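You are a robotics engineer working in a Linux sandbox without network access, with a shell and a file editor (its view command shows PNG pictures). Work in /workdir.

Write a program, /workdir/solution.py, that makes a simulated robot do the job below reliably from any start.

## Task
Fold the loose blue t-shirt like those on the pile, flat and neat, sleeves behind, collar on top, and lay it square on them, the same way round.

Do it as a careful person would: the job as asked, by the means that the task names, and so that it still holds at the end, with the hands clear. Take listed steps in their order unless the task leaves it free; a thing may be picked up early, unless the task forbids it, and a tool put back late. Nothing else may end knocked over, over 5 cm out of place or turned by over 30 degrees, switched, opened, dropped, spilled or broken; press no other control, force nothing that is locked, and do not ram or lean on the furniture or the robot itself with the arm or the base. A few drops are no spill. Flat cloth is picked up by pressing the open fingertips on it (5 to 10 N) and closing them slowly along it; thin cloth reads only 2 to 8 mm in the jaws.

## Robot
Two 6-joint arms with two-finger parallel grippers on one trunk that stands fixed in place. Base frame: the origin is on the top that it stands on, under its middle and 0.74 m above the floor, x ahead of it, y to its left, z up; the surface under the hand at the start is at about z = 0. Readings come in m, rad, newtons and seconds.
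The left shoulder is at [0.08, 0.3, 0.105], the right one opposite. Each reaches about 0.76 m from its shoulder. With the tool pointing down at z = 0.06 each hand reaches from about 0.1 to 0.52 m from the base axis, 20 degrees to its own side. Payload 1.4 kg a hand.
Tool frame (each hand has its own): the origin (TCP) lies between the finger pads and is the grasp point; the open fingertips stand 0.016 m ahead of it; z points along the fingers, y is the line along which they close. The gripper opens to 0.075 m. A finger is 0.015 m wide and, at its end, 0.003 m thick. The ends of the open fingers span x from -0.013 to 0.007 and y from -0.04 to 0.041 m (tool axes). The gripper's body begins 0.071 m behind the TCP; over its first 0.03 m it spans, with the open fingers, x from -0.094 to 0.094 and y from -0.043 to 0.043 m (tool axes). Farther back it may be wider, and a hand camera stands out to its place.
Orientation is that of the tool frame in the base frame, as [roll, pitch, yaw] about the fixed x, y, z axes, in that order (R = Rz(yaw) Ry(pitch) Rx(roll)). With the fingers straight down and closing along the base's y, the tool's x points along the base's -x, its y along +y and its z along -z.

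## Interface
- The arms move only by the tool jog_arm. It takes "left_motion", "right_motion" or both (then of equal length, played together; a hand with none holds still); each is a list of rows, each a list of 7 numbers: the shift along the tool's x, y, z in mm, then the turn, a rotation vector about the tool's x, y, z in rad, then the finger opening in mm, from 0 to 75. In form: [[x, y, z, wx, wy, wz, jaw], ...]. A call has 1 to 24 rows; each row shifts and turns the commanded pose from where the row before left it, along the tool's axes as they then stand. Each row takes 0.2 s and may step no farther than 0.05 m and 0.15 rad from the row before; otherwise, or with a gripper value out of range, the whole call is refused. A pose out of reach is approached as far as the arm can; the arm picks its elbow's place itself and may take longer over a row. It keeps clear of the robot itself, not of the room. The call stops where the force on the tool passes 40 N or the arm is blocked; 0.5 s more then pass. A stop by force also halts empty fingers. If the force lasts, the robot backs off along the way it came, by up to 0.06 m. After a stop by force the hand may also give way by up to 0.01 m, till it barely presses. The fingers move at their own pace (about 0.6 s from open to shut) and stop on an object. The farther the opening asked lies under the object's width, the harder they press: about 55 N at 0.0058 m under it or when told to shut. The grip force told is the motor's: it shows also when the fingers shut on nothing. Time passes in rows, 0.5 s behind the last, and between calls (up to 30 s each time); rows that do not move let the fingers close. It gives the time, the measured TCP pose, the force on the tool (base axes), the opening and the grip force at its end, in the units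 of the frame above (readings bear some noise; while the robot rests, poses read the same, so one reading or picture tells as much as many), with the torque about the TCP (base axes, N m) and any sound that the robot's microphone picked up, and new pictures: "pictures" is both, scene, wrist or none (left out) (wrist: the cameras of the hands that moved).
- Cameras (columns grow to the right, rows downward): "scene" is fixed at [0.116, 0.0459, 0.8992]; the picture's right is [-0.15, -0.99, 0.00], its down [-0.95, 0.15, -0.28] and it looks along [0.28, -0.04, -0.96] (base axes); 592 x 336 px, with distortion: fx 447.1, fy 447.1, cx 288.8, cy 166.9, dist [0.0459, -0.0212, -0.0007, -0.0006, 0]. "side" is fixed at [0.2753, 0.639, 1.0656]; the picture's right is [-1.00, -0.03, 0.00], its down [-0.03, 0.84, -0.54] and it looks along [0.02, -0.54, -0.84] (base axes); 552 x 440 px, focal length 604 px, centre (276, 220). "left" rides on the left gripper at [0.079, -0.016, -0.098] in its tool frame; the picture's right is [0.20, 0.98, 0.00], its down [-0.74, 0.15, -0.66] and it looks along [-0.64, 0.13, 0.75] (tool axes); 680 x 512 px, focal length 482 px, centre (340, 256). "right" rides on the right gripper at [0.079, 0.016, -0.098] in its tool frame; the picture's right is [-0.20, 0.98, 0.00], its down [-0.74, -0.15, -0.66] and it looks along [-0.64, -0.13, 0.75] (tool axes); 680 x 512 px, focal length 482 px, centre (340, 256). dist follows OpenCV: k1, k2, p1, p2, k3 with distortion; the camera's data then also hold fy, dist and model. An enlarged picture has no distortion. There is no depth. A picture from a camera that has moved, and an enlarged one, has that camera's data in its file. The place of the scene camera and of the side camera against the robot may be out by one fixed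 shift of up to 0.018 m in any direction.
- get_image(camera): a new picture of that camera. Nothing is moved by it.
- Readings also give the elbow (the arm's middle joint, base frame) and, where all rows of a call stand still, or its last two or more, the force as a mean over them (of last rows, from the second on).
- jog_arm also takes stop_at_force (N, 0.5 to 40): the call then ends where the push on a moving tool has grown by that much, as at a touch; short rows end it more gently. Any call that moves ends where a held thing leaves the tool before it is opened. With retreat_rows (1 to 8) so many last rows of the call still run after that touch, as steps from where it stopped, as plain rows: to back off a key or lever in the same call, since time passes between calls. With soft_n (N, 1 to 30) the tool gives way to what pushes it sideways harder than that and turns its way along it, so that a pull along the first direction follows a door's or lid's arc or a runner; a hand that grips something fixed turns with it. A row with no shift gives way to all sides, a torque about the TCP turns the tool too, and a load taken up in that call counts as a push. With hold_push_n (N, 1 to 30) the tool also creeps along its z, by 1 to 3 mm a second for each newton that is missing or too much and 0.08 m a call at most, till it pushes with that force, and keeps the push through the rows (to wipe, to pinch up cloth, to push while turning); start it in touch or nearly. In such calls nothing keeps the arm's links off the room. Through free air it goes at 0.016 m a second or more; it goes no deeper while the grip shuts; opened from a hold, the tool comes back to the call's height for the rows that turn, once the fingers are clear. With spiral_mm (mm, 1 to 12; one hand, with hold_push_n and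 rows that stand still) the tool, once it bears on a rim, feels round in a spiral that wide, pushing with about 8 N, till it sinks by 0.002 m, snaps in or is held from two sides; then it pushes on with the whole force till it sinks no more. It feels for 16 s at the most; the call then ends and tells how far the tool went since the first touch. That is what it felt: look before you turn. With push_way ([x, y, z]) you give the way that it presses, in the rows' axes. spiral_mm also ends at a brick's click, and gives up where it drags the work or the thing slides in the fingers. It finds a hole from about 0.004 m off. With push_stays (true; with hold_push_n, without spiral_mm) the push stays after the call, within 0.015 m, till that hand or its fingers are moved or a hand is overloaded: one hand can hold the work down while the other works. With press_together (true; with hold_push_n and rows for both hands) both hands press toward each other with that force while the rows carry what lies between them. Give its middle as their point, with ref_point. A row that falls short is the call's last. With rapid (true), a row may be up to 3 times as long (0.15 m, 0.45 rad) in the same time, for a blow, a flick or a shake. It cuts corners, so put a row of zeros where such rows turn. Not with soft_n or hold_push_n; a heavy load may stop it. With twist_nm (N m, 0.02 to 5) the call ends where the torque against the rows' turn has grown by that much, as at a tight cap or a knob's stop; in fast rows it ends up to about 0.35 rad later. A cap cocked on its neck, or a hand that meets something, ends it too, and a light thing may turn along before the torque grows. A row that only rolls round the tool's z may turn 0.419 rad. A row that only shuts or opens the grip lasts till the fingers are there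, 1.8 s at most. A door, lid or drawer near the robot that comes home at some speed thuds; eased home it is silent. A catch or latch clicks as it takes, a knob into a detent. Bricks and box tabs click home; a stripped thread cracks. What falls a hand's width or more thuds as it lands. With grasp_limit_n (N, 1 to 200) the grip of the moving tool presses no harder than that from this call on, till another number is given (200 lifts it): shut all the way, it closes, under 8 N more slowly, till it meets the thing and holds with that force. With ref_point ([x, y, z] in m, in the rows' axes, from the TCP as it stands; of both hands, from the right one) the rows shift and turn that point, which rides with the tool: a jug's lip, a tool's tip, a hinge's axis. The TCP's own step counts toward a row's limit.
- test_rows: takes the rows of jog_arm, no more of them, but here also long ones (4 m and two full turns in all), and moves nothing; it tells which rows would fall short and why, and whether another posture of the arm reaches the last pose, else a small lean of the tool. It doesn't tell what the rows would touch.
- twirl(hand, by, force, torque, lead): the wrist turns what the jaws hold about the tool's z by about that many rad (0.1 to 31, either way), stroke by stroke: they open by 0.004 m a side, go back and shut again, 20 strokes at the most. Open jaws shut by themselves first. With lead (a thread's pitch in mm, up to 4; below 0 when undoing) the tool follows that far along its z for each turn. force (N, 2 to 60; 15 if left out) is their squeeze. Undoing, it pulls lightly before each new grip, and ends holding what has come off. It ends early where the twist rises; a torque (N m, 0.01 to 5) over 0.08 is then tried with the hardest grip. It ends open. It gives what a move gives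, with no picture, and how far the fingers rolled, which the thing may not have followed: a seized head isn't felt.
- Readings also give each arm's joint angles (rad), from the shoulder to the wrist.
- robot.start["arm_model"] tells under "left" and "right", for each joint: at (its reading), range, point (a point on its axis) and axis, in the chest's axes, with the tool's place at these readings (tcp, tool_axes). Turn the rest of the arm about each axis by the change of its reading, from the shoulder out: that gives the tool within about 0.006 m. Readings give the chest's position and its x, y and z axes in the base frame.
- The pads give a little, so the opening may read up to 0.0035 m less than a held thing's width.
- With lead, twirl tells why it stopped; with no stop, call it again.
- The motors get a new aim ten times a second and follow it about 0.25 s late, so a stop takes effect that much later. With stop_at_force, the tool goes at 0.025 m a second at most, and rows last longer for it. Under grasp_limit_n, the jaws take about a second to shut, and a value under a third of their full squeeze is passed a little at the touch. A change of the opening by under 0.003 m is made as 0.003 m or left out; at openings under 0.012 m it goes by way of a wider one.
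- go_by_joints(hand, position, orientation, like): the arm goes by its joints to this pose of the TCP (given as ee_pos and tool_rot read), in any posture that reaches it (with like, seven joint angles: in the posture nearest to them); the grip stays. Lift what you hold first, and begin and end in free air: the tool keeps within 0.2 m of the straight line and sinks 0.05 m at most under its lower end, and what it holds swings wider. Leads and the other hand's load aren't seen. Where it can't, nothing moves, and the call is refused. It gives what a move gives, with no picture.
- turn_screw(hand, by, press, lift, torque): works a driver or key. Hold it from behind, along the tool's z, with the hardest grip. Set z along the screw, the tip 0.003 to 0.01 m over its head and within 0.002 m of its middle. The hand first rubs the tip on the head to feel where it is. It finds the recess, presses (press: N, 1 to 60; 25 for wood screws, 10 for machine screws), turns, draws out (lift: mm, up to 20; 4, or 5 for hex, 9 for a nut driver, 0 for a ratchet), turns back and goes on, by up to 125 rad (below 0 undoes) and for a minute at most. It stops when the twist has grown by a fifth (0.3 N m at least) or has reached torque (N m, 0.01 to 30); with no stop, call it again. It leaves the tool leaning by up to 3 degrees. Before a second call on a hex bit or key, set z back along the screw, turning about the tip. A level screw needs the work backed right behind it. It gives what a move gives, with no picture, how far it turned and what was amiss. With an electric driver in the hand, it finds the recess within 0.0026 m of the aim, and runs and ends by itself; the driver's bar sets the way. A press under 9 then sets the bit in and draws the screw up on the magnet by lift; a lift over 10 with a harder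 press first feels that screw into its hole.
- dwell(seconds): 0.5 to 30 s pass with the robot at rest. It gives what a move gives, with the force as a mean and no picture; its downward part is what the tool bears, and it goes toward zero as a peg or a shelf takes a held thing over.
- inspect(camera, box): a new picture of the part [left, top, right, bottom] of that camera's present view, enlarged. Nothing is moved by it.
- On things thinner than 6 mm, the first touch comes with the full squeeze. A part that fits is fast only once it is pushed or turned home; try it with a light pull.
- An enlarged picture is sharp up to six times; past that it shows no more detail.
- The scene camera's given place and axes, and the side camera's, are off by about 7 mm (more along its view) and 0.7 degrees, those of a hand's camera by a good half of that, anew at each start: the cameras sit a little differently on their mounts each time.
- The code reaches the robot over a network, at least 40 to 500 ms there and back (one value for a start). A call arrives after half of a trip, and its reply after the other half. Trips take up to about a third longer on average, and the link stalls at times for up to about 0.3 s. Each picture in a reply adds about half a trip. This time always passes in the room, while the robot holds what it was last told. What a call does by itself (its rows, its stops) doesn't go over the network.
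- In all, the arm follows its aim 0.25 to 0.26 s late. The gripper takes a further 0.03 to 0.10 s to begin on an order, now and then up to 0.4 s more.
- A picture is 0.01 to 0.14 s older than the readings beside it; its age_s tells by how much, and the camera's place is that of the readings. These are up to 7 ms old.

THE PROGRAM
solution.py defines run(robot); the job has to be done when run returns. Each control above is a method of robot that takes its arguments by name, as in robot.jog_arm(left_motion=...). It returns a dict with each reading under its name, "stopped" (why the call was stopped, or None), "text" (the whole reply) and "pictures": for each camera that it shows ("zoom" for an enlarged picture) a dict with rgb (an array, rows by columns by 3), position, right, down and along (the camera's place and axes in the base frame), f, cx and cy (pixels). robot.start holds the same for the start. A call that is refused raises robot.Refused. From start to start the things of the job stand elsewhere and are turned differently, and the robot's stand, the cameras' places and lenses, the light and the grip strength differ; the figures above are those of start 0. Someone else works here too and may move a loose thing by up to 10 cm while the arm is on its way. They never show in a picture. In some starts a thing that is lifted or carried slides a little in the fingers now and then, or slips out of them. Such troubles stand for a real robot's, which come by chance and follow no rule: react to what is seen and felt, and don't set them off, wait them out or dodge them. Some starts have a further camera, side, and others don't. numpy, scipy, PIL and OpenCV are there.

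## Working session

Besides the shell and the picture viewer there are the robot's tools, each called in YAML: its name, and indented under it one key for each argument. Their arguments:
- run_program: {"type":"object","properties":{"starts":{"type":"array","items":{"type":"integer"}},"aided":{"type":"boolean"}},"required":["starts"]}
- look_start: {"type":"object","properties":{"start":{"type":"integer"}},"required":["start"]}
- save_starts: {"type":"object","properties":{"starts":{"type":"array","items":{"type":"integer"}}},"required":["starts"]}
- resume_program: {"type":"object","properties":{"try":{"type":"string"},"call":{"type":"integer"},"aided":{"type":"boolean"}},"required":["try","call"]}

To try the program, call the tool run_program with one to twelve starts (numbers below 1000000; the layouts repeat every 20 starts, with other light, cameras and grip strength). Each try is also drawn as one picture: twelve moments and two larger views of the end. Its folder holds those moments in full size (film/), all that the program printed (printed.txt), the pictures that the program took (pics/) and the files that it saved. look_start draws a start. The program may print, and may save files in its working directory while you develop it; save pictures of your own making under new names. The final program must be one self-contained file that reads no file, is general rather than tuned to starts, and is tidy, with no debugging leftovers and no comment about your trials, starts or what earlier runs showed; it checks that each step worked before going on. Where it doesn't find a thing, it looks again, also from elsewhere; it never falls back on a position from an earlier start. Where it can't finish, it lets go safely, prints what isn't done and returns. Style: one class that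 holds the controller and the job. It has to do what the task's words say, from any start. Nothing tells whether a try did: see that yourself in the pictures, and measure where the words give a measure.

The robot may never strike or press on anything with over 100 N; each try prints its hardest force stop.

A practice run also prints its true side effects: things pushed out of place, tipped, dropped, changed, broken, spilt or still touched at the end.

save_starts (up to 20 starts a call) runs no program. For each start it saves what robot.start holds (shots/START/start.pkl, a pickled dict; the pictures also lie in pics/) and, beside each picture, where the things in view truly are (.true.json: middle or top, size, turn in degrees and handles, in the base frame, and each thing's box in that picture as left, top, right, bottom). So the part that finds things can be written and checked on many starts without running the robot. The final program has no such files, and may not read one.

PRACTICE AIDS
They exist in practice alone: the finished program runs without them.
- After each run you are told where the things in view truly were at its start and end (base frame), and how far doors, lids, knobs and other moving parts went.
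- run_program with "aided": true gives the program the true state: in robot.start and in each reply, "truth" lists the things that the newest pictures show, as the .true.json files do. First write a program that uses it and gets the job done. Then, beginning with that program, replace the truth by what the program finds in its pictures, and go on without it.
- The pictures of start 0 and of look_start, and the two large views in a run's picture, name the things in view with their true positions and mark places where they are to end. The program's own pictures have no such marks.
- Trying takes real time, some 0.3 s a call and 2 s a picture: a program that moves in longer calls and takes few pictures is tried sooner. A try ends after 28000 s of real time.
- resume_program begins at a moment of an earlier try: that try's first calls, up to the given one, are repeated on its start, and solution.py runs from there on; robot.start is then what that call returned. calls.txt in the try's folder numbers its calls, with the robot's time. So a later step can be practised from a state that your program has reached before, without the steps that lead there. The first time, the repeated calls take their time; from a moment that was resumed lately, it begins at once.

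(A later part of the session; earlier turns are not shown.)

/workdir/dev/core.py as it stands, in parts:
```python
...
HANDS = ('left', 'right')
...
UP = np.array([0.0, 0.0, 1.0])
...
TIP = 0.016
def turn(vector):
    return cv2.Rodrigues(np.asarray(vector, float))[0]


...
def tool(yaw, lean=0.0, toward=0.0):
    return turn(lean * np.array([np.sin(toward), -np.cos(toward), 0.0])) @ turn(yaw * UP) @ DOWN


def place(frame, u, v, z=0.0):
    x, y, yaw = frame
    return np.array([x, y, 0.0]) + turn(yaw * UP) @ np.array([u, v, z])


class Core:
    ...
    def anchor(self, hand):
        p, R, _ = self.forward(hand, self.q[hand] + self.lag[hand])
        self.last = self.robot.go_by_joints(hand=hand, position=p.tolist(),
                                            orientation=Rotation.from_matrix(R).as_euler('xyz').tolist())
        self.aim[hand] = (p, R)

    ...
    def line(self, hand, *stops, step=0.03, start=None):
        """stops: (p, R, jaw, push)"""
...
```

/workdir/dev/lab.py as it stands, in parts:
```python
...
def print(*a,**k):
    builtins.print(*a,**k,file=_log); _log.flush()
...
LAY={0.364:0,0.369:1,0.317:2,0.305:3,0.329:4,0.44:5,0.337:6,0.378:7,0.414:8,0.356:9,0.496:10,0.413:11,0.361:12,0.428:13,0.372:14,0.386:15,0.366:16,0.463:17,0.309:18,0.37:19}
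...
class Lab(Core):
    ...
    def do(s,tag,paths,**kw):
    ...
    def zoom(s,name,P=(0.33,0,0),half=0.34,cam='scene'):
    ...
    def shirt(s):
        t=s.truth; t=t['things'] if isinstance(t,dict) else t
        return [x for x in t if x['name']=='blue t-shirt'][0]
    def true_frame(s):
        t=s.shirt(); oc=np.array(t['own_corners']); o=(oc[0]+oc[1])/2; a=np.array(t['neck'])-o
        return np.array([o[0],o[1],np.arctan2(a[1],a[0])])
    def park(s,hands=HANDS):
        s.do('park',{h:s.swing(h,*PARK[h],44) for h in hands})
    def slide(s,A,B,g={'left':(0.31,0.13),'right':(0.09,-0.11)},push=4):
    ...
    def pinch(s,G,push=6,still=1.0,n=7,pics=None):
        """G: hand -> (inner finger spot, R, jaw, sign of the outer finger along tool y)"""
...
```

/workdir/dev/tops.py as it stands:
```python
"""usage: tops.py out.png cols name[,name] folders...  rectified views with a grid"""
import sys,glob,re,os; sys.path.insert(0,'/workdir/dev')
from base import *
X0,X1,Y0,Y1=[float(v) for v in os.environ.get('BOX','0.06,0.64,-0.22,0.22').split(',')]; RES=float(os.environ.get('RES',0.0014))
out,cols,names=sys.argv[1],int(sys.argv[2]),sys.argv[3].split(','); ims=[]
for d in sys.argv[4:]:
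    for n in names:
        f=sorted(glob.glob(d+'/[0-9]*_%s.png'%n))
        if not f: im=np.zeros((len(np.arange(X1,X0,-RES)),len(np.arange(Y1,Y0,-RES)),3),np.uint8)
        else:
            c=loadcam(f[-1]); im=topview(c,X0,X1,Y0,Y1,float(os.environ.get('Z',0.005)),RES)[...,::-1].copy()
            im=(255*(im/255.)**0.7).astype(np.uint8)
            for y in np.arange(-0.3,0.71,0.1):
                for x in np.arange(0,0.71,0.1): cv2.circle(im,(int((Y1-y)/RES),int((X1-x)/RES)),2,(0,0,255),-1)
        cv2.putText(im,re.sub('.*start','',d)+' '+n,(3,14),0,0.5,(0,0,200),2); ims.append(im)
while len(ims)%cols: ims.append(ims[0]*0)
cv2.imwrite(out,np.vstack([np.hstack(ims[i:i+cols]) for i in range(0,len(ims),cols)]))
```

View /workdir/tmp/m.png

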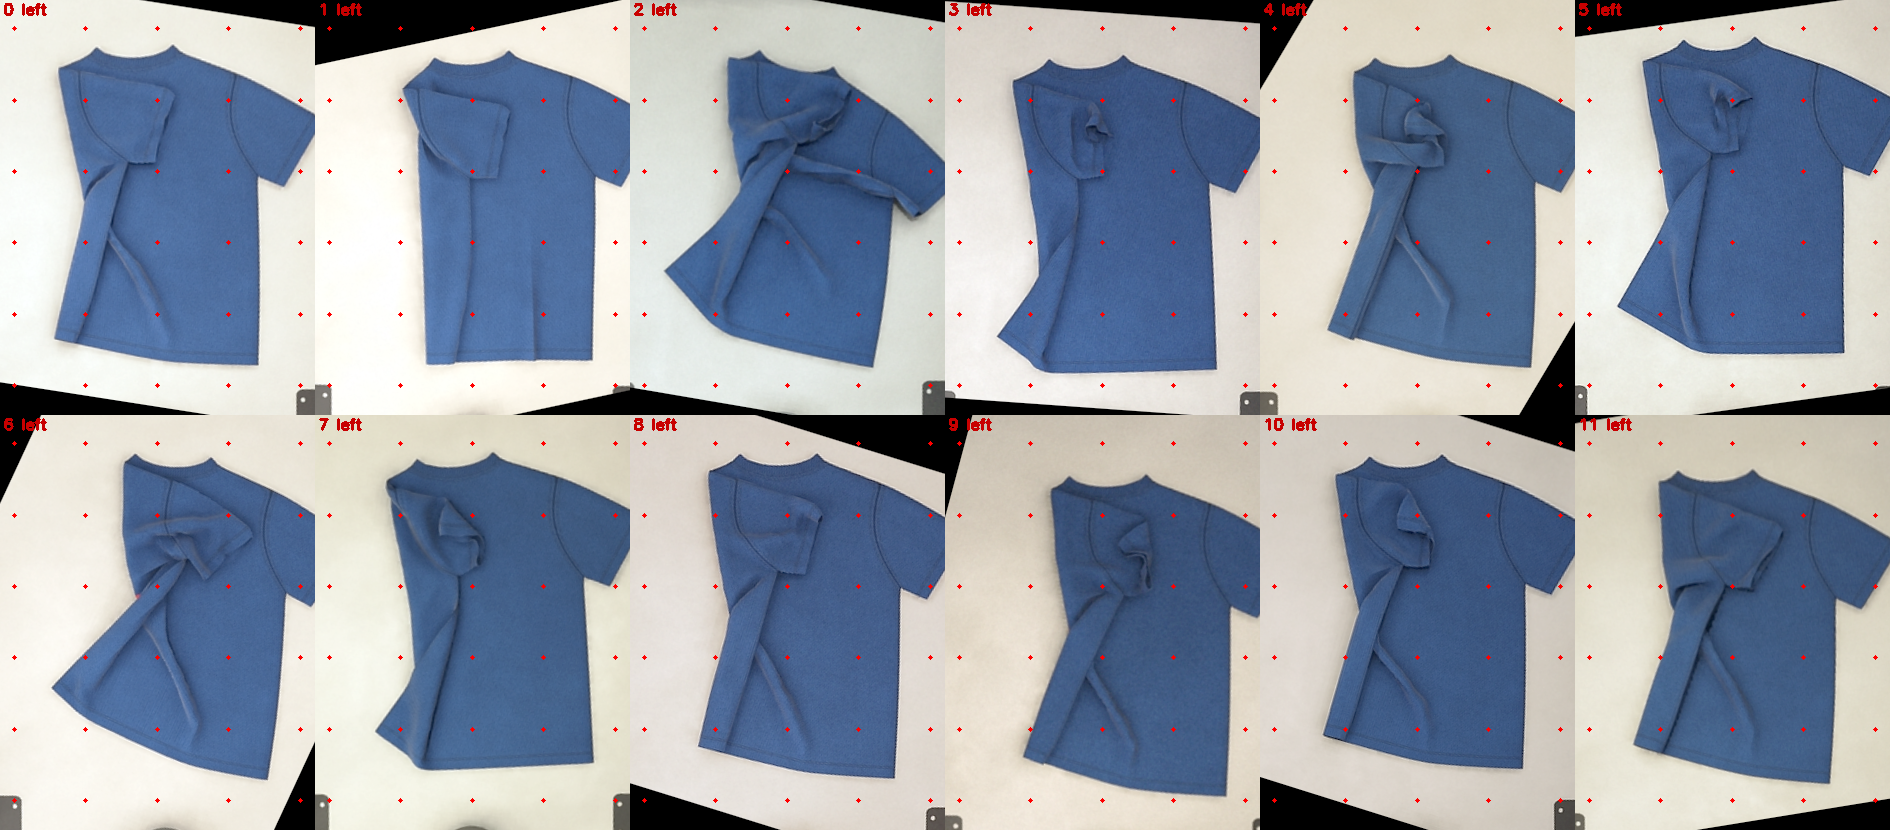

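View /workdir/tmp/m2.png

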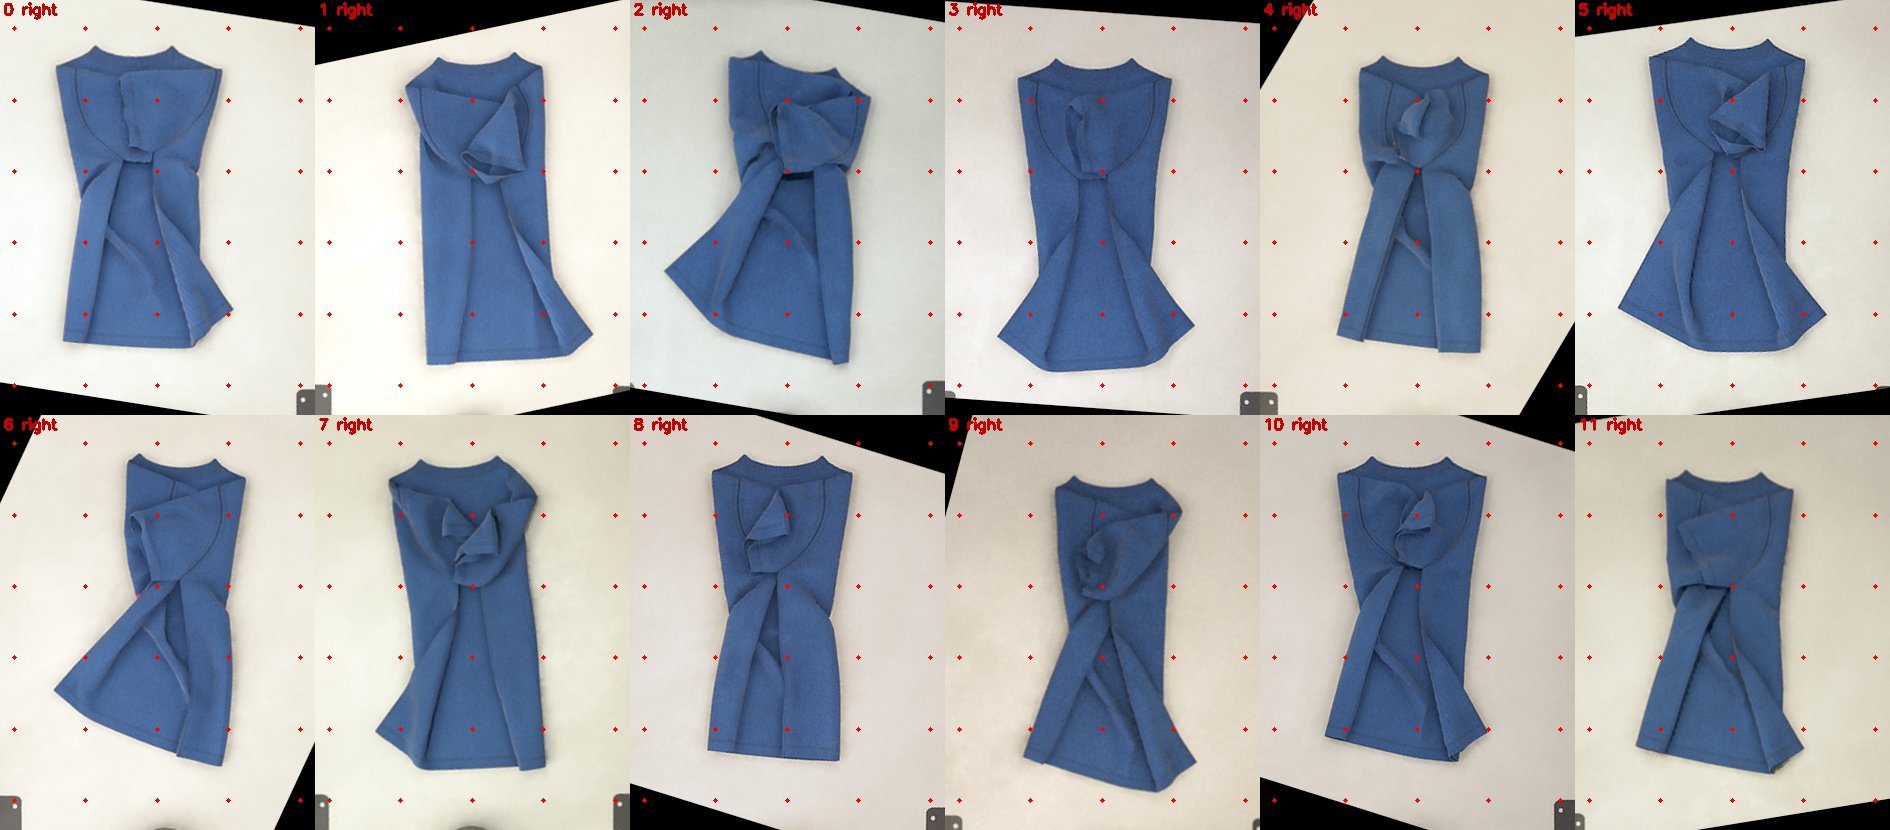

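```bash
cd /workdir; python3 - <<'E'
import cv2,numpy as np,glob
rows=[]
for n,ks in ((0,'123'),(1,'123'),(1,'567'),(5,'123'),(11,'123'),(7,'123')):
    r=[]
    for k in ks:
        f=glob.glob('runs/010_start%d/0%s_*.png'%(n,k))[0]; i=cv2.imread(f)[60:400,130:550]; i=(255*(i/255.)**0.7).astype(np.uint8)
        i=cv2.resize(i,(315,255),interpolation=cv2.INTER_AREA); cv2.putText(i,'%d %s'%(n,f.split('/')[-1][3:-4]),(3,14),0,0.5,(0,0,255),2); r.append(i)
    rows.append(np.hstack(r))
cv2.imwrite('tmp/m.png',np.vstack([np.hstack(rows[i:i+2]) for i in (0,2,4)]))
E
```

```text
(no output)
```

View /workdir/tmp/m.png

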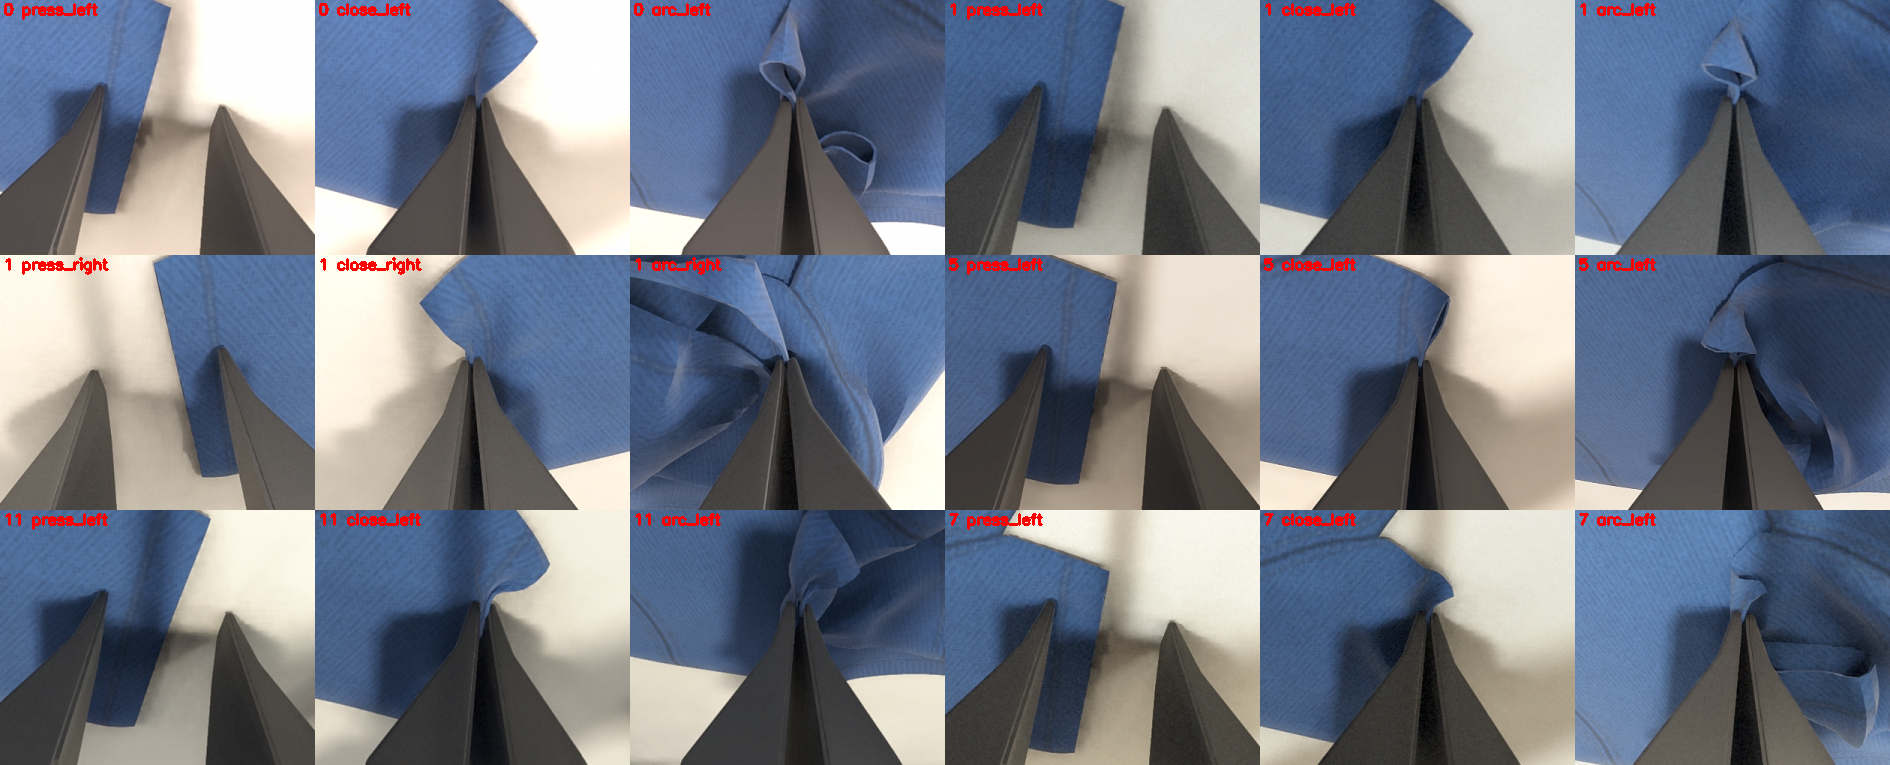

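```bash
cd /workdir; cat >> dev/lab.py <<'E'
    def side_fold(s,side,S,sk=0.7,F=0.092,hk=0.95,hk2=1.0,ang=np.pi/2,hv=0.012,lean=0.45,lean1=0.55,depth=0.02,jaw=44,sy=0.55,mirror=0.0,tilt=0.14,hrot=0.0,zend=0.012,stretch=0.0,pics=None,rows=18,wipe=0.025):
        """ang: direction in which the hem hand closes: 0 across the side edge, pi/2 across the hem"""
        hs,hh=('left','right') if side>0 else ('right','left'); W=lambda u,v,z=0.0:place(S,u,side*v,z)
        nrm={hs:np.array([-np.sin(sy),np.cos(sy)]),hh:np.array([-np.sin(ang),np.cos(ang)])}
        edge={hs:np.array([0.2505,0.206])+sk*np.array([0.0855,0.054]),hh:np.array([0,0.1665-hv]) if ang>1.2 else np.array([hv,0.1665]) if ang<0.4 else np.array([-0.005,0.1715])-0.012*nrm[hh]}
        inner={h:edge[h]-nrm[h]*depth for h in nrm}
        def T(h,t):
            if h==hs:
                y=S[2]+side*sy*(1-(1+mirror)*t); return tool(y,tilt*(1-t),y-side*np.pi/2)
            y=S[2]+side*ang*(1-hrot*t); R=tool(y,tilt*(1-t),y-side*np.pi/2)
            l0=lean*np.sin(ang); a=y+side*(np.pi/2-ang)*t if False else None
            R=turn(-l0*R[:,1]*[1,1,0])@R if False else R
            d0=y; d1=S[2]+side*np.pi/2
            w=(1-t)*l0*np.array([np.sin(d0),-np.cos(d0),0])+t*lean1*np.array([np.sin(d1),-np.cos(d1),0])
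            return turn(w)@R
        p0=s.pinch({h:(W(*inner[h]),T(h,0),jaw,side) for h in nrm},pics=pics)
        tip0={h:p0[h]+TIP*T(h,0)[:,2] for h in nrm}
        mid={h:inner[h]+0.5*depth*nrm[h] for h in nrm}
        tip1={h:W(mid[h][0]+stretch*(1 if h==hs else -1),2*F-mid[h][1],tip0[h][2]+zend) for h in nrm}
        def arc(h,t):
            a=np.pi*t; k=(1-np.cos(a))/2; R=T(h,min(1,1.3*t))
            return (tip0[h]+(tip1[h]-tip0[h])*k+UP*(hk if h==hs else hk2)*(mid[h][1]-F)*np.sin(a)-TIP*R[:,2],R,0,0)
        P={h:[arc(h,t) for t in np.linspace(0,1,rows+1)] for h in nrm}
        s.do('arc',P,**({'pictures':'wrist'} if pics else {}))
        vh=W(0,1)-W(0,0); uh=W(1,0)-W(0,0); O={}
        for h in nrm:
            p1,R=P[h][-1][:2]; e=-vh if h==hs else -vh*np.cos(ang)-uh*np.sin(ang)
            O[h]=[(p1,R,j,0) for j in (14,24,24)]+s.line(h,(p1+wipe*e+0.006*UP,R,24,0),(p1+(wipe+0.01)*e+0.06*UP,R,24,0),step=0.02,start=(p1,R,24,0))
        s.do('off',O)
        s.park()
E
cat > dev/e9.py <<'E'
def run(robot):
    b=Lab(robot); import json
    B,V=json.loads(os.environ['V'])
    for h in HANDS: b.anchor(h)
    b.park(); b.side_fold(1,np.array(B),**V)
E
cat dev/core.py dev/lab.py dev/e9.py > solution.py
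t(){ echo "== $1"; V="$1" python3 dev/fake.py 4; awk '/^[a-z]/{t=$1} />>/{print "   ",t,$3,$4,$5,$6,$7,$8}' /tmp/fk/log.txt | tail -n +2 | tr -d "']"; grep -A2 -E '^(press|arc)' /tmp/fk/log.txt | grep -o 'rot[^]]*]' | tr '\n' ' '; echo; }
t '[[0.12,0,0],{}]'; t '[[0.14,0,0],{}]'; t '[[0.14,-0.03,0.1],{}]';  t '[[0.14,-0.055,0.1],{"ang":0,"hv":0.025}]'; t '[[0.14,0,0],{"ang":0.8}]'
```

```text
== [[0.12,0,0],{}]
    over ik0 pair38 body47 tab86 xmax573 ymin-345
    press ik0 pair41 body34 tab17 xmax569 ymin-345
    close ik0 pair36 body40 tab13 xmax583 ymin-345
    arc ik0 pair35 body48 tab24 xmax589 ymin-345
    off ik0 pair67 body29 tab30 xmax553 ymin-359
    park ik0 pair90 body51 tab107 xmax606 ymin-357
rot[0.5 2.5 0.6] rot[-6.2 -0.3  1.1] rot[-6.4 -8.5  1.9] rot[-0.3  0.4  1.1] 
== [[0.14,0,0],{}]
    over ik0 pair37 body61 tab86 xmax593 ymin-345
    press ik0 pair38 body53 tab17 xmax589 ymin-345
    close ik0 pair34 body59 tab14 xmax602 ymin-345
    arc ik0 pair33 body66 tab26 xmax609 ymin-345
    off ik0 pair56 body46 tab30 xmax560 ymin-355
    park ik0 pair81 body69 tab107 xmax611 ymin-354
rot[0.5 2.6 0.6] rot[-6.2 -0.   1.1] rot[ -7.7 -10.4   2.3] rot[-0.2  0.4  1.1] 
== [[0.14,-0.03,0.1],{}]
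    over ik0 pair70 body55 tab86 xmax562 ymin-345
    press ik0 pair73 body47 tab20 xmax558 ymin-345
    close ik0 pair63 body52 tab17 xmax573 ymin-345
    arc ik0 pair62 body69 tab30 xmax593 ymin-355
    off ik0 pair78 body47 tab30 xmax565 ymin-386
    park ik0 pair103 body64 tab106 xmax613 ymin-381
rot[0.5 2.6 0.6] rot[-6.1 -0.2  1.1] rot[ -7.4 -10.1   2.3] rot[-0.1  0.5  1.1] 
== [[0.14,-0.055,0.1],{"ang":0,"hv":0.025}]
    over ik0 pair14 body88 tab128 xmax562 ymin-345
    press ik0 pair21 body81 tab53 xmax557 ymin-345
    close ik0 pair41 body65 tab59 xmax572 ymin-345
    arc ik0 pair48 body47 tab55 xmax592 ymin-358
    off ik0 pair51 body75 tab55 xmax554 ymin-382
    park ik0 pair62 body68 tab120 xmax611 ymin-376
rot[0.7 2.7 0.6] rot[-1.8 -1.9 -0.6] rot[-10.4 -12.6   2.9] rot[0.2 0.5 1. ] 
== [[0.14,0,0],{"ang":0.8}]
    over ik0 pair-14 body49 tab100 xmax593 ymin-345
    press ik0 pair-28 body37 tab25 xmax589 ymin-345
    close ik0 pair-23 body36 tab32 xmax602 ymin-345
    arc ik0 pair-12 body46 tab28 xmax609 ymin-345
    off ik0 pair46 body55 tab28 xmax560 ymin-374
    park ik0 pair77 body73 tab104 xmax611 ymin-370
rot[0.5 2.6 0.6] rot[-3.4  0.4 -0.9] rot[ -7.7 -10.4   2.3] rot[-0.1  0.5  1.1] 
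```

```bash
cd /workdir; cat > dev/e9.py <<'E'
def run(robot):
    b=Lab(robot); k=LAY[b.shirt()['centre'][0]]
    V={0:dict(),1:dict(lean=0.33),2:dict(hv=0.022),3:dict(hk=0.75,hk2=0.75),4:dict(stretch=0.006),5:dict(sk=0.85),6:dict(ang=0,hv=0.025),7:dict(ang=0,hv=0.015,lean1=0.65,stretch=0.004),
       8:dict(hrot=0.4),9:dict(sk=0.55,mirror=0.5),10:dict(hk2=1.3,zend=0.02),11:dict(depth=0.015,wipe=0.04)}[k]
    print(V)
    for h in HANDS: b.anchor(h)
    B=np.array([0.135,0,0.0]) if 'ang' not in V else np.array([0.14,-0.055,0.1])
    b.slide(b.true_frame(),B); b.park(); b.zoom('flat')
    S=b.true_frame(); print(S)
    b.side_fold(1,S,pics=1,**V); b.zoom('left')
    if 'ang' in V:
        S1=S*[1,-1,-1]; b.slide(S,S1,{'left':(0.3,0.04),'right':(0.07,-0.12)}); b.park(); S=S1
    b.side_fold(-1,S,pics=1,**V); b.zoom('right')
E
cat dev/core.py dev/lab.py dev/e9.py > solution.py; python3 dev/fake.py 7; awk '/^[a-z]/{t=$1} />>/{print "   ",t,$3,$4,$5,$6,$7,$8}' /tmp/fk/log.txt | tail -n +12 | tr -d "']"
```

```text
    over ik0 pair96 body72 tab139 xmax603 ymin-347
    press ik0 pair88 body67 tab65 xmax585 ymin-345
    slide ik0 pair81 body82 tab77 xmax594 ymin-345
    up ik0 pair78 body84 tab88 xmax599 ymin-345
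    park ik0 pair120 body73 tab137 xmax623 ymin-349
    over ik0 pair8 body81 tab129 xmax562 ymin-345
    press ik0 pair15 body75 tab52 xmax558 ymin-345
    close ik0 pair34 body59 tab59 xmax572 ymin-345
    arc ik0 pair43 body35 tab48 xmax594 ymin-345
    off ik0 pair65 body73 tab48 xmax556 ymin-345
    park ik0 pair72 body71 tab119 xmax566 ymin-349
```

run_program:
  starts: [0,1,2,3,4,5,6,7,8,9,10,11]
  aided: true

```text
start 0: the program ran to its end; ended at 59 s after 22 calls; force stops 2, the hardest at 40 N; side effects: none; picture: runs/011_start0/film.png
truly, at the start (base frame, m): blue t-shirt middle [0.364, 0.051, 0.002], its own corners (two of the hem, then the upper outer ends) [[0.141, -0.126, 0.002], [0.125, 0.207, 0.002], [0.467, 0.309, 0.003], [0.491, -0.195, 0.003]], the middle of its top edge [0.567, 0.061, 0.002], 100% lying open; folded blue t-shirt middle [0.236, 0.496, 0.031], turned -62.0 degrees; folded blue t-shirt middle [0.239, 0.484, 0.01], turned -64.0 degrees
truly, at the end (base frame, m): blue t-shirt middle [0.374, 0.028, 0.005], its own corners (two of the hem, then the upper outer ends) [[0.177, -0.151, 0.002], [0.133, 0.079, 0.005], [0.433, 0.255, 0.001], [0.5, -0.182, 0.002]], the middle of its top edge [0.575, 0.073, 0.002], 84% lying open; folded blue t-shirt middle [0.239, 0.484, 0.01], turned -64.0 degrees; folded blue t-shirt middle [0.236, 0.496, 0.031], turned -62.0 degrees

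start 1: the program ran to its end; ended at 51 s after 24 calls; force stops 0; side effects: tee pile was pushed out of place; picture: runs/011_start1/film.png
truly, at the start (base frame, m): blue t-shirt middle [0.369, -0.043, 0.002], its own corners (two of the hem, then the upper outer ends) [[0.165, -0.242, 0.002], [0.115, 0.087, 0.002], [0.445, 0.224, 0.003], [0.52, -0.275, 0.003]], the middle of its top edge [0.57, -0.013, 0.002], 100% lying open; folded blue t-shirt middle [0.235, 0.492, 0.031], turned -84.0 degrees; folded blue t-shirt middle [0.237, 0.488, 0.01], turned -87.0 degrees
truly, at the end (base frame, m): blue t-shirt middle [0.287, -0.029, 0.007], its own corners (two of the hem, then the upper outer ends) [[0.242, -0.288, 0.002], [0.063, -0.049, 0.005], [0.321, 0.091, 0.024], [0.528, -0.063, 0.002]], the middle of its top edge [0.371, 0.145, 0.02], 73% lying open; folded blue t-shirt middle [0.202, 0.494, 0.01], turned -90.0 degrees; folded blue t-shirt middle [0.095, 0.55, 0.031], turned -97.0 degrees

start 2: the program ran to its end; ended at 55 s after 22 calls; force stops 1, the hardest at 40 N; side effects: none; picture: runs/011_start2/film.png
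truly, at the start (base frame, m): blue t-shirt middle [0.317, 0.018, 0.002], its own corners (two of the hem, then the upper outer ends) [[0.046, -0.072, 0.002], [0.145, 0.246, 0.002], [0.502, 0.225, 0.003], [0.351, -0.257, 0.003]], the middle of its top edge [0.51, -0.042, 0.002], 100% lying open; folded blue t-shirt middle [0.255, 0.529, 0.031], turned -62.0 degrees; folded blue t-shirt middle [0.257, 0.517, 0.01], turned -65.0 degrees
truly, at the end (base frame, m): blue t-shirt middle [0.346, -0.047, 0.006], its own corners (two of the hem, then the upper outer ends) [[0.121, -0.144, 0.002], [0.157, 0.075, 0.021], [0.444, -0.133, 0.011], [0.412, -0.249, 0.001]], the middle of its top edge [0.543, -0.037, 0.002], 65% lying open; folded blue t-shirt middle [0.255, 0.529, 0.031], turned -62.0 degrees; folded blue t-shirt middle [0.257, 0.517, 0.01], turned -65.0 degrees

start 3: the program ran to its end; ended at 59 s after 23 calls; force stops 0; side effects: none; picture: runs/011_start3/film.png
truly, at the start (base frame, m): blue t-shirt middle [0.305, 0.012, 0.002], its own corners (two of the hem, then the upper outer ends) [[0.124, -0.209, 0.002], [0.038, 0.112, 0.002], [0.35, 0.285, 0.003], [0.481, -0.202, 0.003]], the middle of its top edge [0.501, 0.064, 0.002], 100% lying open; folded blue t-shirt middle [0.277, 0.518, 0.031], turned -85.0 degrees; folded blue t-shirt middle [0.279, 0.513, 0.01], turned -87.0 degrees
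truly, at the end (base frame, m): blue t-shirt middle [0.344, -0.001, 0.01], its own corners (two of the hem, then the upper outer ends) [[0.164, -0.029, 0.012], [0.141, 0.087, 0.019], [0.417, -0.058, 0.013], [0.494, -0.052, 0.022]], the middle of its top edge [0.531, -0.048, 0.002], 44% lying open; folded blue t-shirt middle [0.277, 0.518, 0.031], turned -85.0 degrees; folded blue t-shirt middle [0.279, 0.513, 0.01], turned -87.0 degrees

start 4: the program ran to its end; ended at 63 s after 23 calls; force stops 0; side effects: none; picture: runs/011_start4/film.png
truly, at the start (base frame, m): blue t-shirt middle [0.329, -0.058, 0.002], its own corners (two of the hem, then the upper outer ends) [[0.153, -0.283, 0.002], [0.06, 0.037, 0.002], [0.369, 0.216, 0.003], [0.509, -0.269, 0.003]], the middle of its top edge [0.524, -0.002, 0.002], 100% lying open; folded blue t-shirt middle [0.317, 0.372, 0.031], turned -115.0 degrees; folded blue t-shirt middle [0.31, 0.37, 0.01], turned -118.0 degrees
truly, at the end (base frame, m): blue t-shirt middle [0.391, -0.023, 0.01], its own corners (two of the hem, then the upper outer ends) [[0.172, -0.048, 0.006], [0.229, 0.157, 0.004], [0.474, -0.093, 0.017], [0.49, -0.062, 0.047]], the middle of its top edge [0.58, -0.033, 0.002], 52% lying open; folded blue t-shirt middle [0.317, 0.372, 0.031], turned -115.0 degrees; folded blue t-shirt middle [0.31, 0.37, 0.01], turned -118.0 degrees

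start 5: the program ran to its end; ended at 57 s after 22 calls; force stops 0; side effects: none; picture: runs/011_start5/film.png
truly, at the start (base frame, m): blue t-shirt middle [0.44, 0.081, 0.002], its own corners (two of the hem, then the upper outer ends) [[0.233, -0.115, 0.002], [0.188, 0.215, 0.002], [0.52, 0.346, 0.003], [0.588, -0.154, 0.003]], the middle of its top edge [0.641, 0.108, 0.002], 100% lying open; folded blue t-shirt middle [0.241, 0.469, 0.031], turned -74.0 degrees; folded blue t-shirt middle [0.243, 0.466, 0.01], turned -77.0 degrees
truly, at the end (base frame, m): blue t-shirt middle [0.376, 0.006, 0.009], its own corners (two of the hem, then the upper outer ends) [[0.156, -0.029, 0.022], [0.156, 0.036, 0.023], [0.476, -0.036, 0.014], [0.454, 0.074, 0.027]], the middle of its top edge [0.578, 0.003, 0.002], 41% lying open; folded blue t-shirt middle [0.241, 0.469, 0.031], turned -74.0 degrees; folded blue t-shirt middle [0.243, 0.466, 0.01], turned -77.0 degrees

start 6: the program ran to its end; ended at 66 s after 27 calls; force stops 0; side effects: none; picture: runs/011_start6/film.png
truly, at the start (base frame, m): blue t-shirt middle [0.337, -0.035, 0.002], its own corners (two of the hem, then the upper outer ends) [[0.08, -0.158, 0.002], [0.139, 0.17, 0.002], [0.495, 0.193, 0.003], [0.405, -0.304, 0.003]], the middle of its top edge [0.537, -0.071, 0.002], 100% lying open; folded blue t-shirt middle [0.297, 0.416, 0.031], turned -104.0 degrees; folded blue t-shirt middle [0.293, 0.407, 0.01], turned -107.0 degrees
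truly, at the end (base frame, m): blue t-shirt middle [0.364, 0.025, 0.007], its own corners (two of the hem, then the upper outer ends) [[0.133, -0.089, 0.002], [0.21, 0.199, 0.002], [0.448, -0.013, 0.017], [0.449, -0.175, 0.002]], the middle of its top edge [0.542, 0.075, 0.002], 68% lying open; folded blue t-shirt middle [0.297, 0.416, 0.031], turned -104.0 degrees; folded blue t-shirt middle [0.293, 0.407, 0.01], turned -107.0 degrees

start 7: the program ran to its end; ended at 66 s after 27 calls; force stops 0; side effects: none; picture: runs/011_start7/film.png
truly, at the start (base frame, m): blue t-shirt middle [0.378, 0.01, 0.002], its own corners (two of the hem, then the upper outer ends) [[0.202, -0.215, 0.002], [0.109, 0.105, 0.002], [0.418, 0.284, 0.003], [0.558, -0.201, 0.003]], the middle of its top edge [0.573, 0.066, 0.002], 100% lying open; folded blue t-shirt middle [0.24, 0.534, 0.031], turned -61.0 degrees; folded blue t-shirt middle [0.242, 0.523, 0.01], turned -64.0 degrees
truly, at the end (base frame, m): blue t-shirt middle [0.373, -0.006, 0.008], its own corners (two of the hem, then the upper outer ends) [[0.175, 0.065, 0.013], [0.221, 0.168, 0.002], [0.468, -0.071, 0.011], [0.399, -0.209, 0.003]], the middle of its top edge [0.573, -0.017, 0.002], 58% lying open; folded blue t-shirt middle [0.24, 0.534, 0.031], turned -61.0 degrees; folded blue t-shirt middle [0.242, 0.523, 0.01], turned -64.0 degrees

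start 8: the program ran to its end; ended at 56 s after 22 calls; force stops 0; side effects: none; picture: runs/011_start8/film.png
truly, at the start (base frame, m): blue t-shirt middle [0.414, 0.0, 0.002], its own corners (two of the hem, then the upper outer ends) [[0.208, -0.198, 0.002], [0.161, 0.132, 0.002], [0.492, 0.266, 0.003], [0.563, -0.234, 0.003]], the middle of its top edge [0.615, 0.028, 0.002], 100% lying open; folded blue t-shirt middle [0.241, 0.47, 0.031], turned -96.0 degrees; folded blue t-shirt middle [0.239, 0.457, 0.01], turned -99.0 degrees
truly, at the end (base frame, m): blue t-shirt middle [0.382, -0.029, 0.005], its own corners (two of the hem, then the upper outer ends) [[0.151, -0.152, 0.002], [0.18, 0.142, 0.017], [0.455, -0.087, 0.016], [0.494, -0.249, 0.003]], the middle of its top edge [0.581, 0.002, 0.002], 78% lying open; folded blue t-shirt middle [0.241, 0.47, 0.031], turned -96.0 degrees; folded blue t-shirt middle [0.239, 0.457, 0.01], turned -99.0 degrees

start 9: the program ran to its end; ended at 58 s after 23 calls; force stops 0; side effects: none; picture: runs/011_start9/film.png
truly, at the start (base frame, m): blue t-shirt middle [0.356, -0.066, 0.002], its own corners (two of the hem, then the upper outer ends) [[0.113, -0.216, 0.002], [0.137, 0.116, 0.002], [0.488, 0.177, 0.003], [0.453, -0.326, 0.003]], the middle of its top edge [0.558, -0.081, 0.002], 100% lying open; folded blue t-shirt middle [0.313, 0.448, 0.031], turned -87.0 degrees; folded blue t-shirt middle [0.313, 0.441, 0.01], turned -90.0 degrees
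truly, at the end (base frame, m): blue t-shirt middle [0.35, 0.024, 0.007], its own corners (two of the hem, then the upper outer ends) [[0.15, -0.156, 0.002], [0.144, 0.166, 0.003], [0.449, 0.052, 0.02], [0.516, -0.155, 0.002]], the middle of its top edge [0.523, 0.06, 0.002], 76% lying open; folded blue t-shirt middle [0.313, 0.448, 0.031], turned -87.0 degrees; folded blue t-shirt middle [0.313, 0.441, 0.01], turned -90.0 degrees

start 10: the program ran to its end; ended at 62 s after 22 calls; force stops 1, the hardest at 40 N; side effects: none; picture: runs/011_start10/film.png
truly, at the start (base frame, m): blue t-shirt middle [0.496, 0.056, 0.002], its own corners (two of the hem, then the upper outer ends) [[0.292, -0.144, 0.002], [0.242, 0.186, 0.002], [0.57, 0.321, 0.002], [0.648, -0.176, 0.003]], the middle of its top edge [0.697, 0.087, 0.002], 100% lying open; folded blue t-shirt middle [0.27, 0.468, 0.031], turned -122.0 degrees; folded blue t-shirt middle [0.263, 0.466, 0.01], turned -125.0 degrees
truly, at the end (base frame, m): blue t-shirt middle [0.376, -0.031, 0.007], its own corners (two of the hem, then the upper outer ends) [[0.158, -0.031, 0.022], [0.159, 0.031, 0.038], [0.467, -0.109, 0.018], [0.449, -0.233, 0.002]], the middle of its top edge [0.58, -0.003, 0.002], 57% lying open; folded blue t-shirt middle [0.27, 0.468, 0.031], turned -122.0 degrees; folded blue t-shirt middle [0.263, 0.466, 0.01], turned -125.0 degrees

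start 11: the program ran to its end; ended at 63 s after 23 calls; force stops 0; side effects: none; picture: runs/011_start11/film.png
truly, at the start (base frame, m): blue t-shirt middle [0.413, 0.043, 0.002], its own corners (two of the hem, then the upper outer ends) [[0.189, -0.133, 0.002], [0.175, 0.199, 0.002], [0.517, 0.3, 0.003], [0.539, -0.204, 0.003]], the middle of its top edge [0.616, 0.052, 0.002], 100% lying open; folded blue t-shirt middle [0.28, 0.39, 0.031], turned -75.0 degrees; folded blue t-shirt middle [0.282, 0.387, 0.01], turned -77.0 degrees
truly, at the end (base frame, m): blue t-shirt middle [0.3, 0.022, 0.009], its own corners (two of the hem, then the upper outer ends) [[0.103, -0.084, 0.002], [0.113, 0.029, 0.034], [0.451, 0.085, 0.02], [0.446, 0.036, 0.014]], the middle of its top edge [0.484, -0.034, 0.002], 47% lying open; folded blue t-shirt middle [0.28, 0.39, 0.031], turned -75.0 degrees; folded blue t-shirt middle [0.282, 0.387, 0.01], turned -77.0 degrees
```

```bash
cd /workdir; for n in 0 1 2 3 6 7 8 9 10 11; do echo "== $n"; grep -E -B3 '>>' runs/011_start$n/log.txt | grep -E '^[a-z]|>>' | cut -c1-230 | head -6; done; python3 dev/tops.py tmp/m.png 6 left runs/011_start{0..11}
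```

```text
== 0
press rt45 t20.9 stopped in row 4 (right hand): the force on the tool passed its limit at 40 N (the readings are from after the stop); the commanded pose is now the measured one
    >> ["right hand out of reach, approached as far as the arm can: row 4 (row 4: the arm would meet the robot's body; short by 0.023 m and 0.07 rad)", 'stops so far: 1, the hardest at 40 N']
close rt62 t24.0 
    >> ['stops so far: 1, the hardest at 40 N']
arc rt94 t28.1 
    >> ['left hand out of reach, approached as far as the arm can: row 13 (row 13: joint 4 at its end (1 is at the shoulder); short by 0.01 m and 0.017 rad)', 'stops so far: 1, the hardest at 40 N']
== 1
press rt35 t16.3 
    >> ["right hand out of reach, approached as far as the arm can: row 4 (row 4: the arm would meet the robot's body; short by 0.009 m and 0.035 rad)"]
close rt43 t17.8 
    >> ["right hand out of reach, approached as far as the arm can: row 1 (row 1: the arm would meet the robot's body; short by 0.021 m and 0.052 rad)"]
close2 rt50 t18.7 
    >> ["right hand out of reach, approached as far as the arm can: row 1 (row 1: the arm would meet the robot's body; short by 0.029 m and 0.035 rad)"]
== 2
off rt185 t49.9 stopped in row 7 (right hand): the force on the tool passed its limit at 40 N (the readings are from after the stop); the commanded pose is now the measured one
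    >> ['stops so far: 1, the hardest at 40 N']
park rt200 t55.0 
    >> ['stops so far: 1, the hardest at 40 N']
== 3
press rt141 t42.3 
    >> ["left hand out of reach, approached as far as the arm can: row 4 (row 4: the arm would meet the robot's body; short by 0.006 m and 0.017 rad)"]
close rt151 t43.7 
    >> ["left hand out of reach, approached as far as the arm can: row 1 (row 1: the arm would meet the robot's body; short by 0.022 m and 0.052 rad)"]
close2 rt159 t44.9 
    >> ["left hand out of reach, approached as far as the arm can: row 1 (row 1: the arm would meet the robot's body; short by 0.029 m and 0.052 rad)"]
== 6
over rt41 t15.7 
    >> ['right hand out of reach, approached as far as the arm can: row 14 (row 14: the arm would meet the other arm; short by 0.004 m and 0.0 rad)']
off rt116 t27.3 
    >> ["left hand out of reach, approached as far as the arm can: row 5 (row 5: the arm can't take that pose from this posture; short by 0.015 m and 0.035 rad)"]
over rt175 t51.1 
    >> ['left hand out of reach, approached as far as the arm can: row 24 (row 24: the arm would meet the other arm; short by 0.003 m and 0.0 rad)']
== 7
== 8
== 9
press rt163 t41.3 
    >> ["left hand out of reach, approached as far as the arm can: row 4 (row 4: the arm would meet the robot's body; short by 0.012 m and 0.035 rad)"]
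close rt166 t42.9 
    >> ["left hand out of reach, approached as far as the arm can: row 1 (row 1: the arm would meet the robot's body; short by 0.023 m and 0.07 rad)"]
close2 rt167 t44.5 
    >> ["left hand out of reach, approached as far as the arm can: row 1 (row 1: the arm would meet the robot's body; short by 0.029 m and 0.035 rad)"]
== 10
press rt186 t44.6 stopped in row 4 (left hand): the force on the tool passed its limit at 40 N (the readings are from after the stop); the commanded pose is now the measured one
    >> ['stops so far: 1, the hardest at 40 N']
close rt203 t47.7 
    >> ['stops so far: 1, the hardest at 40 N']
arc rt229 t52.8 
    >> ['stops so far: 1, the hardest at 40 N']
== 11
press rt46 t18.4 
    >> ["right hand out of reach, approached as far as the arm can: row 4 (row 4: the arm would meet the robot's body; short by 0.009 m and 0.035 rad)"]
close rt56 t20.0 
    >> ["right hand out of reach, approached as far as the arm can: row 1 (row 1: the arm would meet the robot's body; short by 0.023 m and 0.052 rad)"]
```

View /workdir/tmp/m.png

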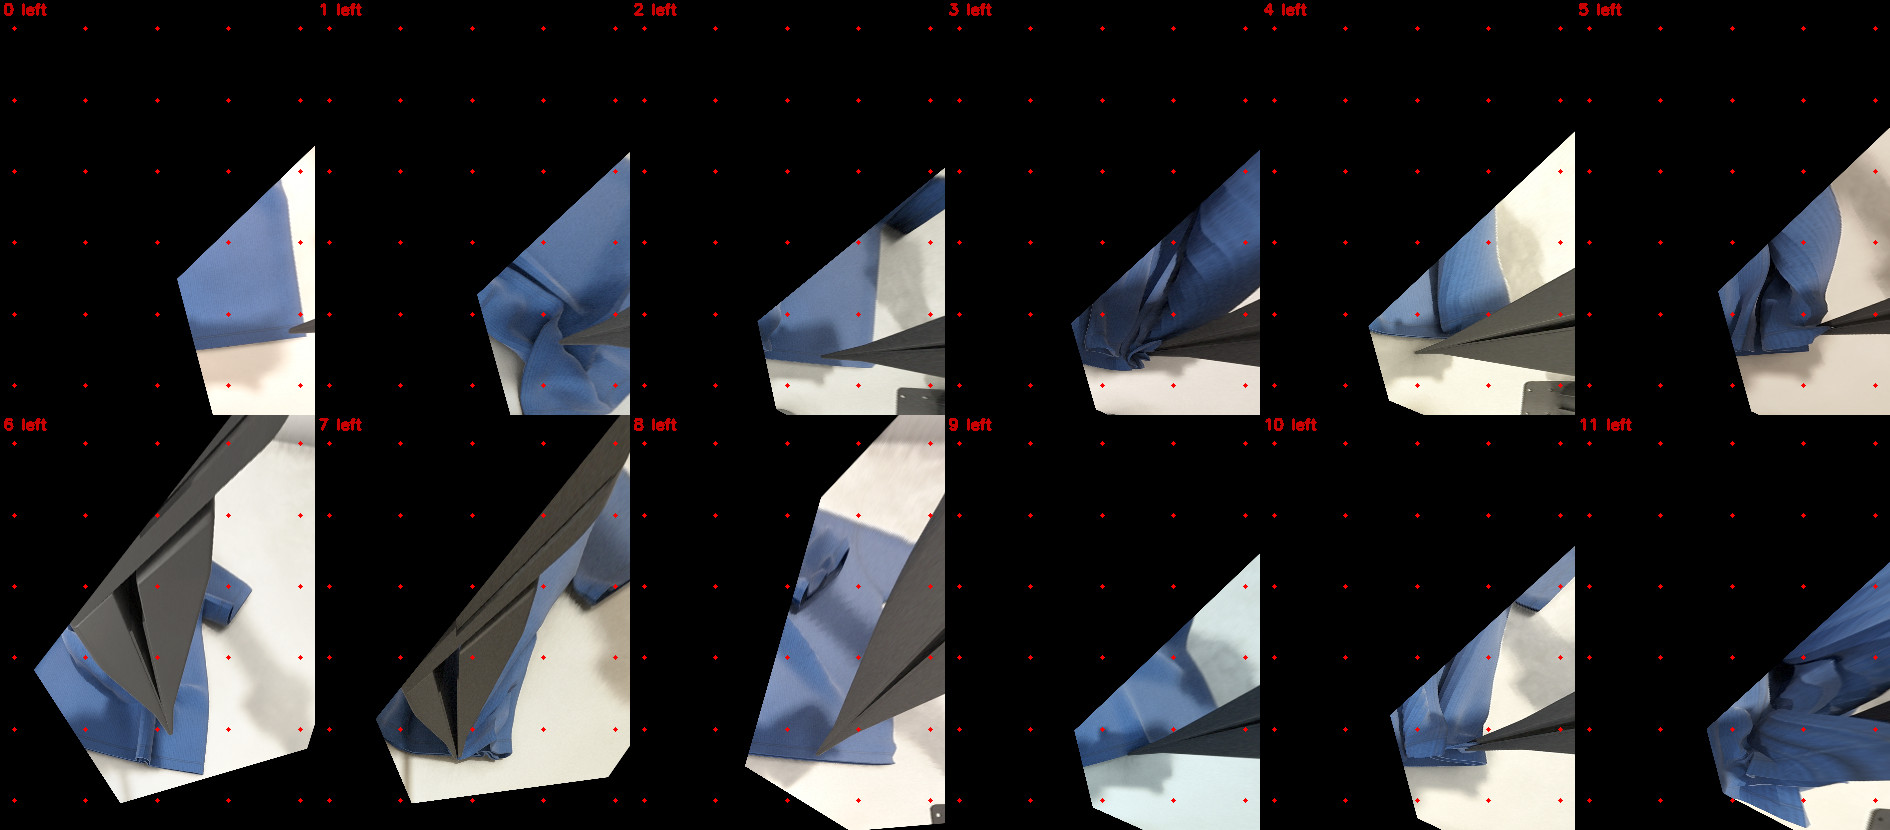

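```bash
cd /workdir; sed -i "s#/\[0-9\]\*_%s.png#/[0-9][0-9]_%s.png#" dev/tops.py; python3 dev/tops.py tmp/m.png 6 left runs/011_start{0..11}; grep -A8 -E '^over' runs/011_start0/log.txt | sed -n 11,19p | cut -c1-150; grep -A8 -E '^over' runs/011_start1/log.txt | sed -n 11,19p | cut -c1-150;  grep -A2 -E '^off' runs/011_start2/log.txt | tail -3 | cut -c1-150; grep -A8 -E '^over' runs/011_start5/log.txt | sed -n 11,19p | cut -c1-150
```

```text
over rt41 t19.2 
    l p[450.  256.9  76.3] err[ 2.7 -5.6  7.1] rot[-0.3 -1.5 -0.3] F[-7.9, -0.4, -2.4] w44.1 g0
    r p[134.9 162.5  75.6] err[-0.7  0.1  6.1] rot[ 0.4 -0.3  0.6] F[-1.5, -8.4, -1.3] w44.1 g0
press rt45 t20.9 stopped in row 4 (right hand): the force on the tool passed its limit at 40 N (the readings are from after the stop); the commanded p
    l p[440.4 257.   29.4] err[-6.9 -5.5 10.2] rot[-0.2  1.5 -0.1] F[-2.6, 0.7, -2.5] w44.1 g0
    r p[133.3 157.8  40.2] err[-2.3 -4.6 20.7] rot[-0.6 -0.3  0.9] F[0.9, 0.5, 1.8] w43.8 g0 
    >> ["right hand out of reach, approached as far as the arm can: row 4 (row 4: the arm would meet the robot's body; short by 0.023 m and 0.07 rad)"
close rt62 t24.0 
    l p[456.9 250.7  24.9] err[-1.9  6.7 -1.4] rot[1.8 1.1 0.3] F[-8.3, 0.1, -1.3] w0.0 g39
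over rt31 t14.9 
    l p[442.4 238.3  71.6] err[-0.8 -5.1  2.4] rot[-0.5 -0.7 -0.4] F[-7.0, -0.1, -1.5] w43.9 g0
    r p[127.  139.7  70.4] err[-6.2 -0.   0.6] rot[ 0.4 -0.1  0.8] F[-3.0, -7.9, -1.7] w43.9 g0
press rt35 t16.3 
    l p[439.6 238.9  17.4] err[-3.6 -4.5 -1.8] rot[-0.4  0.6 -0.2] F[1.4, -0.4, 9.3] w43.9 g0
    r p[126.6 133.9  26.8] err[-6.6 -5.8  7. ] rot[-1.3 -0.3  1.3] F[-1.0, 1.3, 12.2] w43.9 g0 
    >> ["right hand out of reach, approached as far as the arm can: row 4 (row 4: the arm would meet the robot's body; short by 0.009 m and 0.035 rad)
close rt43 t17.8 
    l p[439.4 241.4  15.1] err[-15.6  16.3   0.8] rot[0.3 1.4 0. ] F[-4.6, -1.4, 14.4] w37.6 g0
off rt185 t49.9 stopped in row 7 (right hand): the force on the tool passed its limit at 40 N (the readings are from after the stop); the commanded po
    r p[437.7  31.   21.9] err[-19.1 -46.9 -64.6] rot[ 4.  -4.6 -1.8] F[2.2, 1.5, 3.7] w24.1 g0
    l p[139.5 -20.4  31.6] err[ 29.9  -2.4 -60.4] rot[ 0.   0.1 -0.1] F[-1.2, -1.5, 0.1] w24.1 g0 
over rt40 t17.2 
    l p[475.9 259.7  72.9] err[ 4.9 -4.7  3.7] rot[-0.4 -1.8 -0.1] F[-8.2, 0.0, -2.3] w44.1 g0
    r p[144.9 155.2  74.3] err[-1.9 -0.2  4.8] rot[ 0.5 -0.3  0.5] F[-0.6, -6.6, -1.8] w44.1 g0
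press rt45 t18.7 
    l p[469.9 260.6  17.8] err[-1.1 -3.8 -1.4] rot[-0.3  0.4 -0.1] F[-1.9, 0.4, 7.2] w44.1 g0
    r p[143.2 147.8  27.9] err[-3.6 -7.6  8.4] rot[-1.5 -0.2  0.7] F[-0.6, -2.1, 15.0] w44.1 g0
close rt63 t21.4 
    l p[475.7 250.2  16.7] err[-6.8  4.3  2. ] rot[0.4 1.3 0.3] F[-8.6, 1.4, 4.8] w2.0 g48
    r p[160.1 151.3  27.6] err[-8.5 -2.9  2.5] rot[-0.7  1.7  1.3] F[-4.4, -7.4, 5.2] w1.6 g53
```

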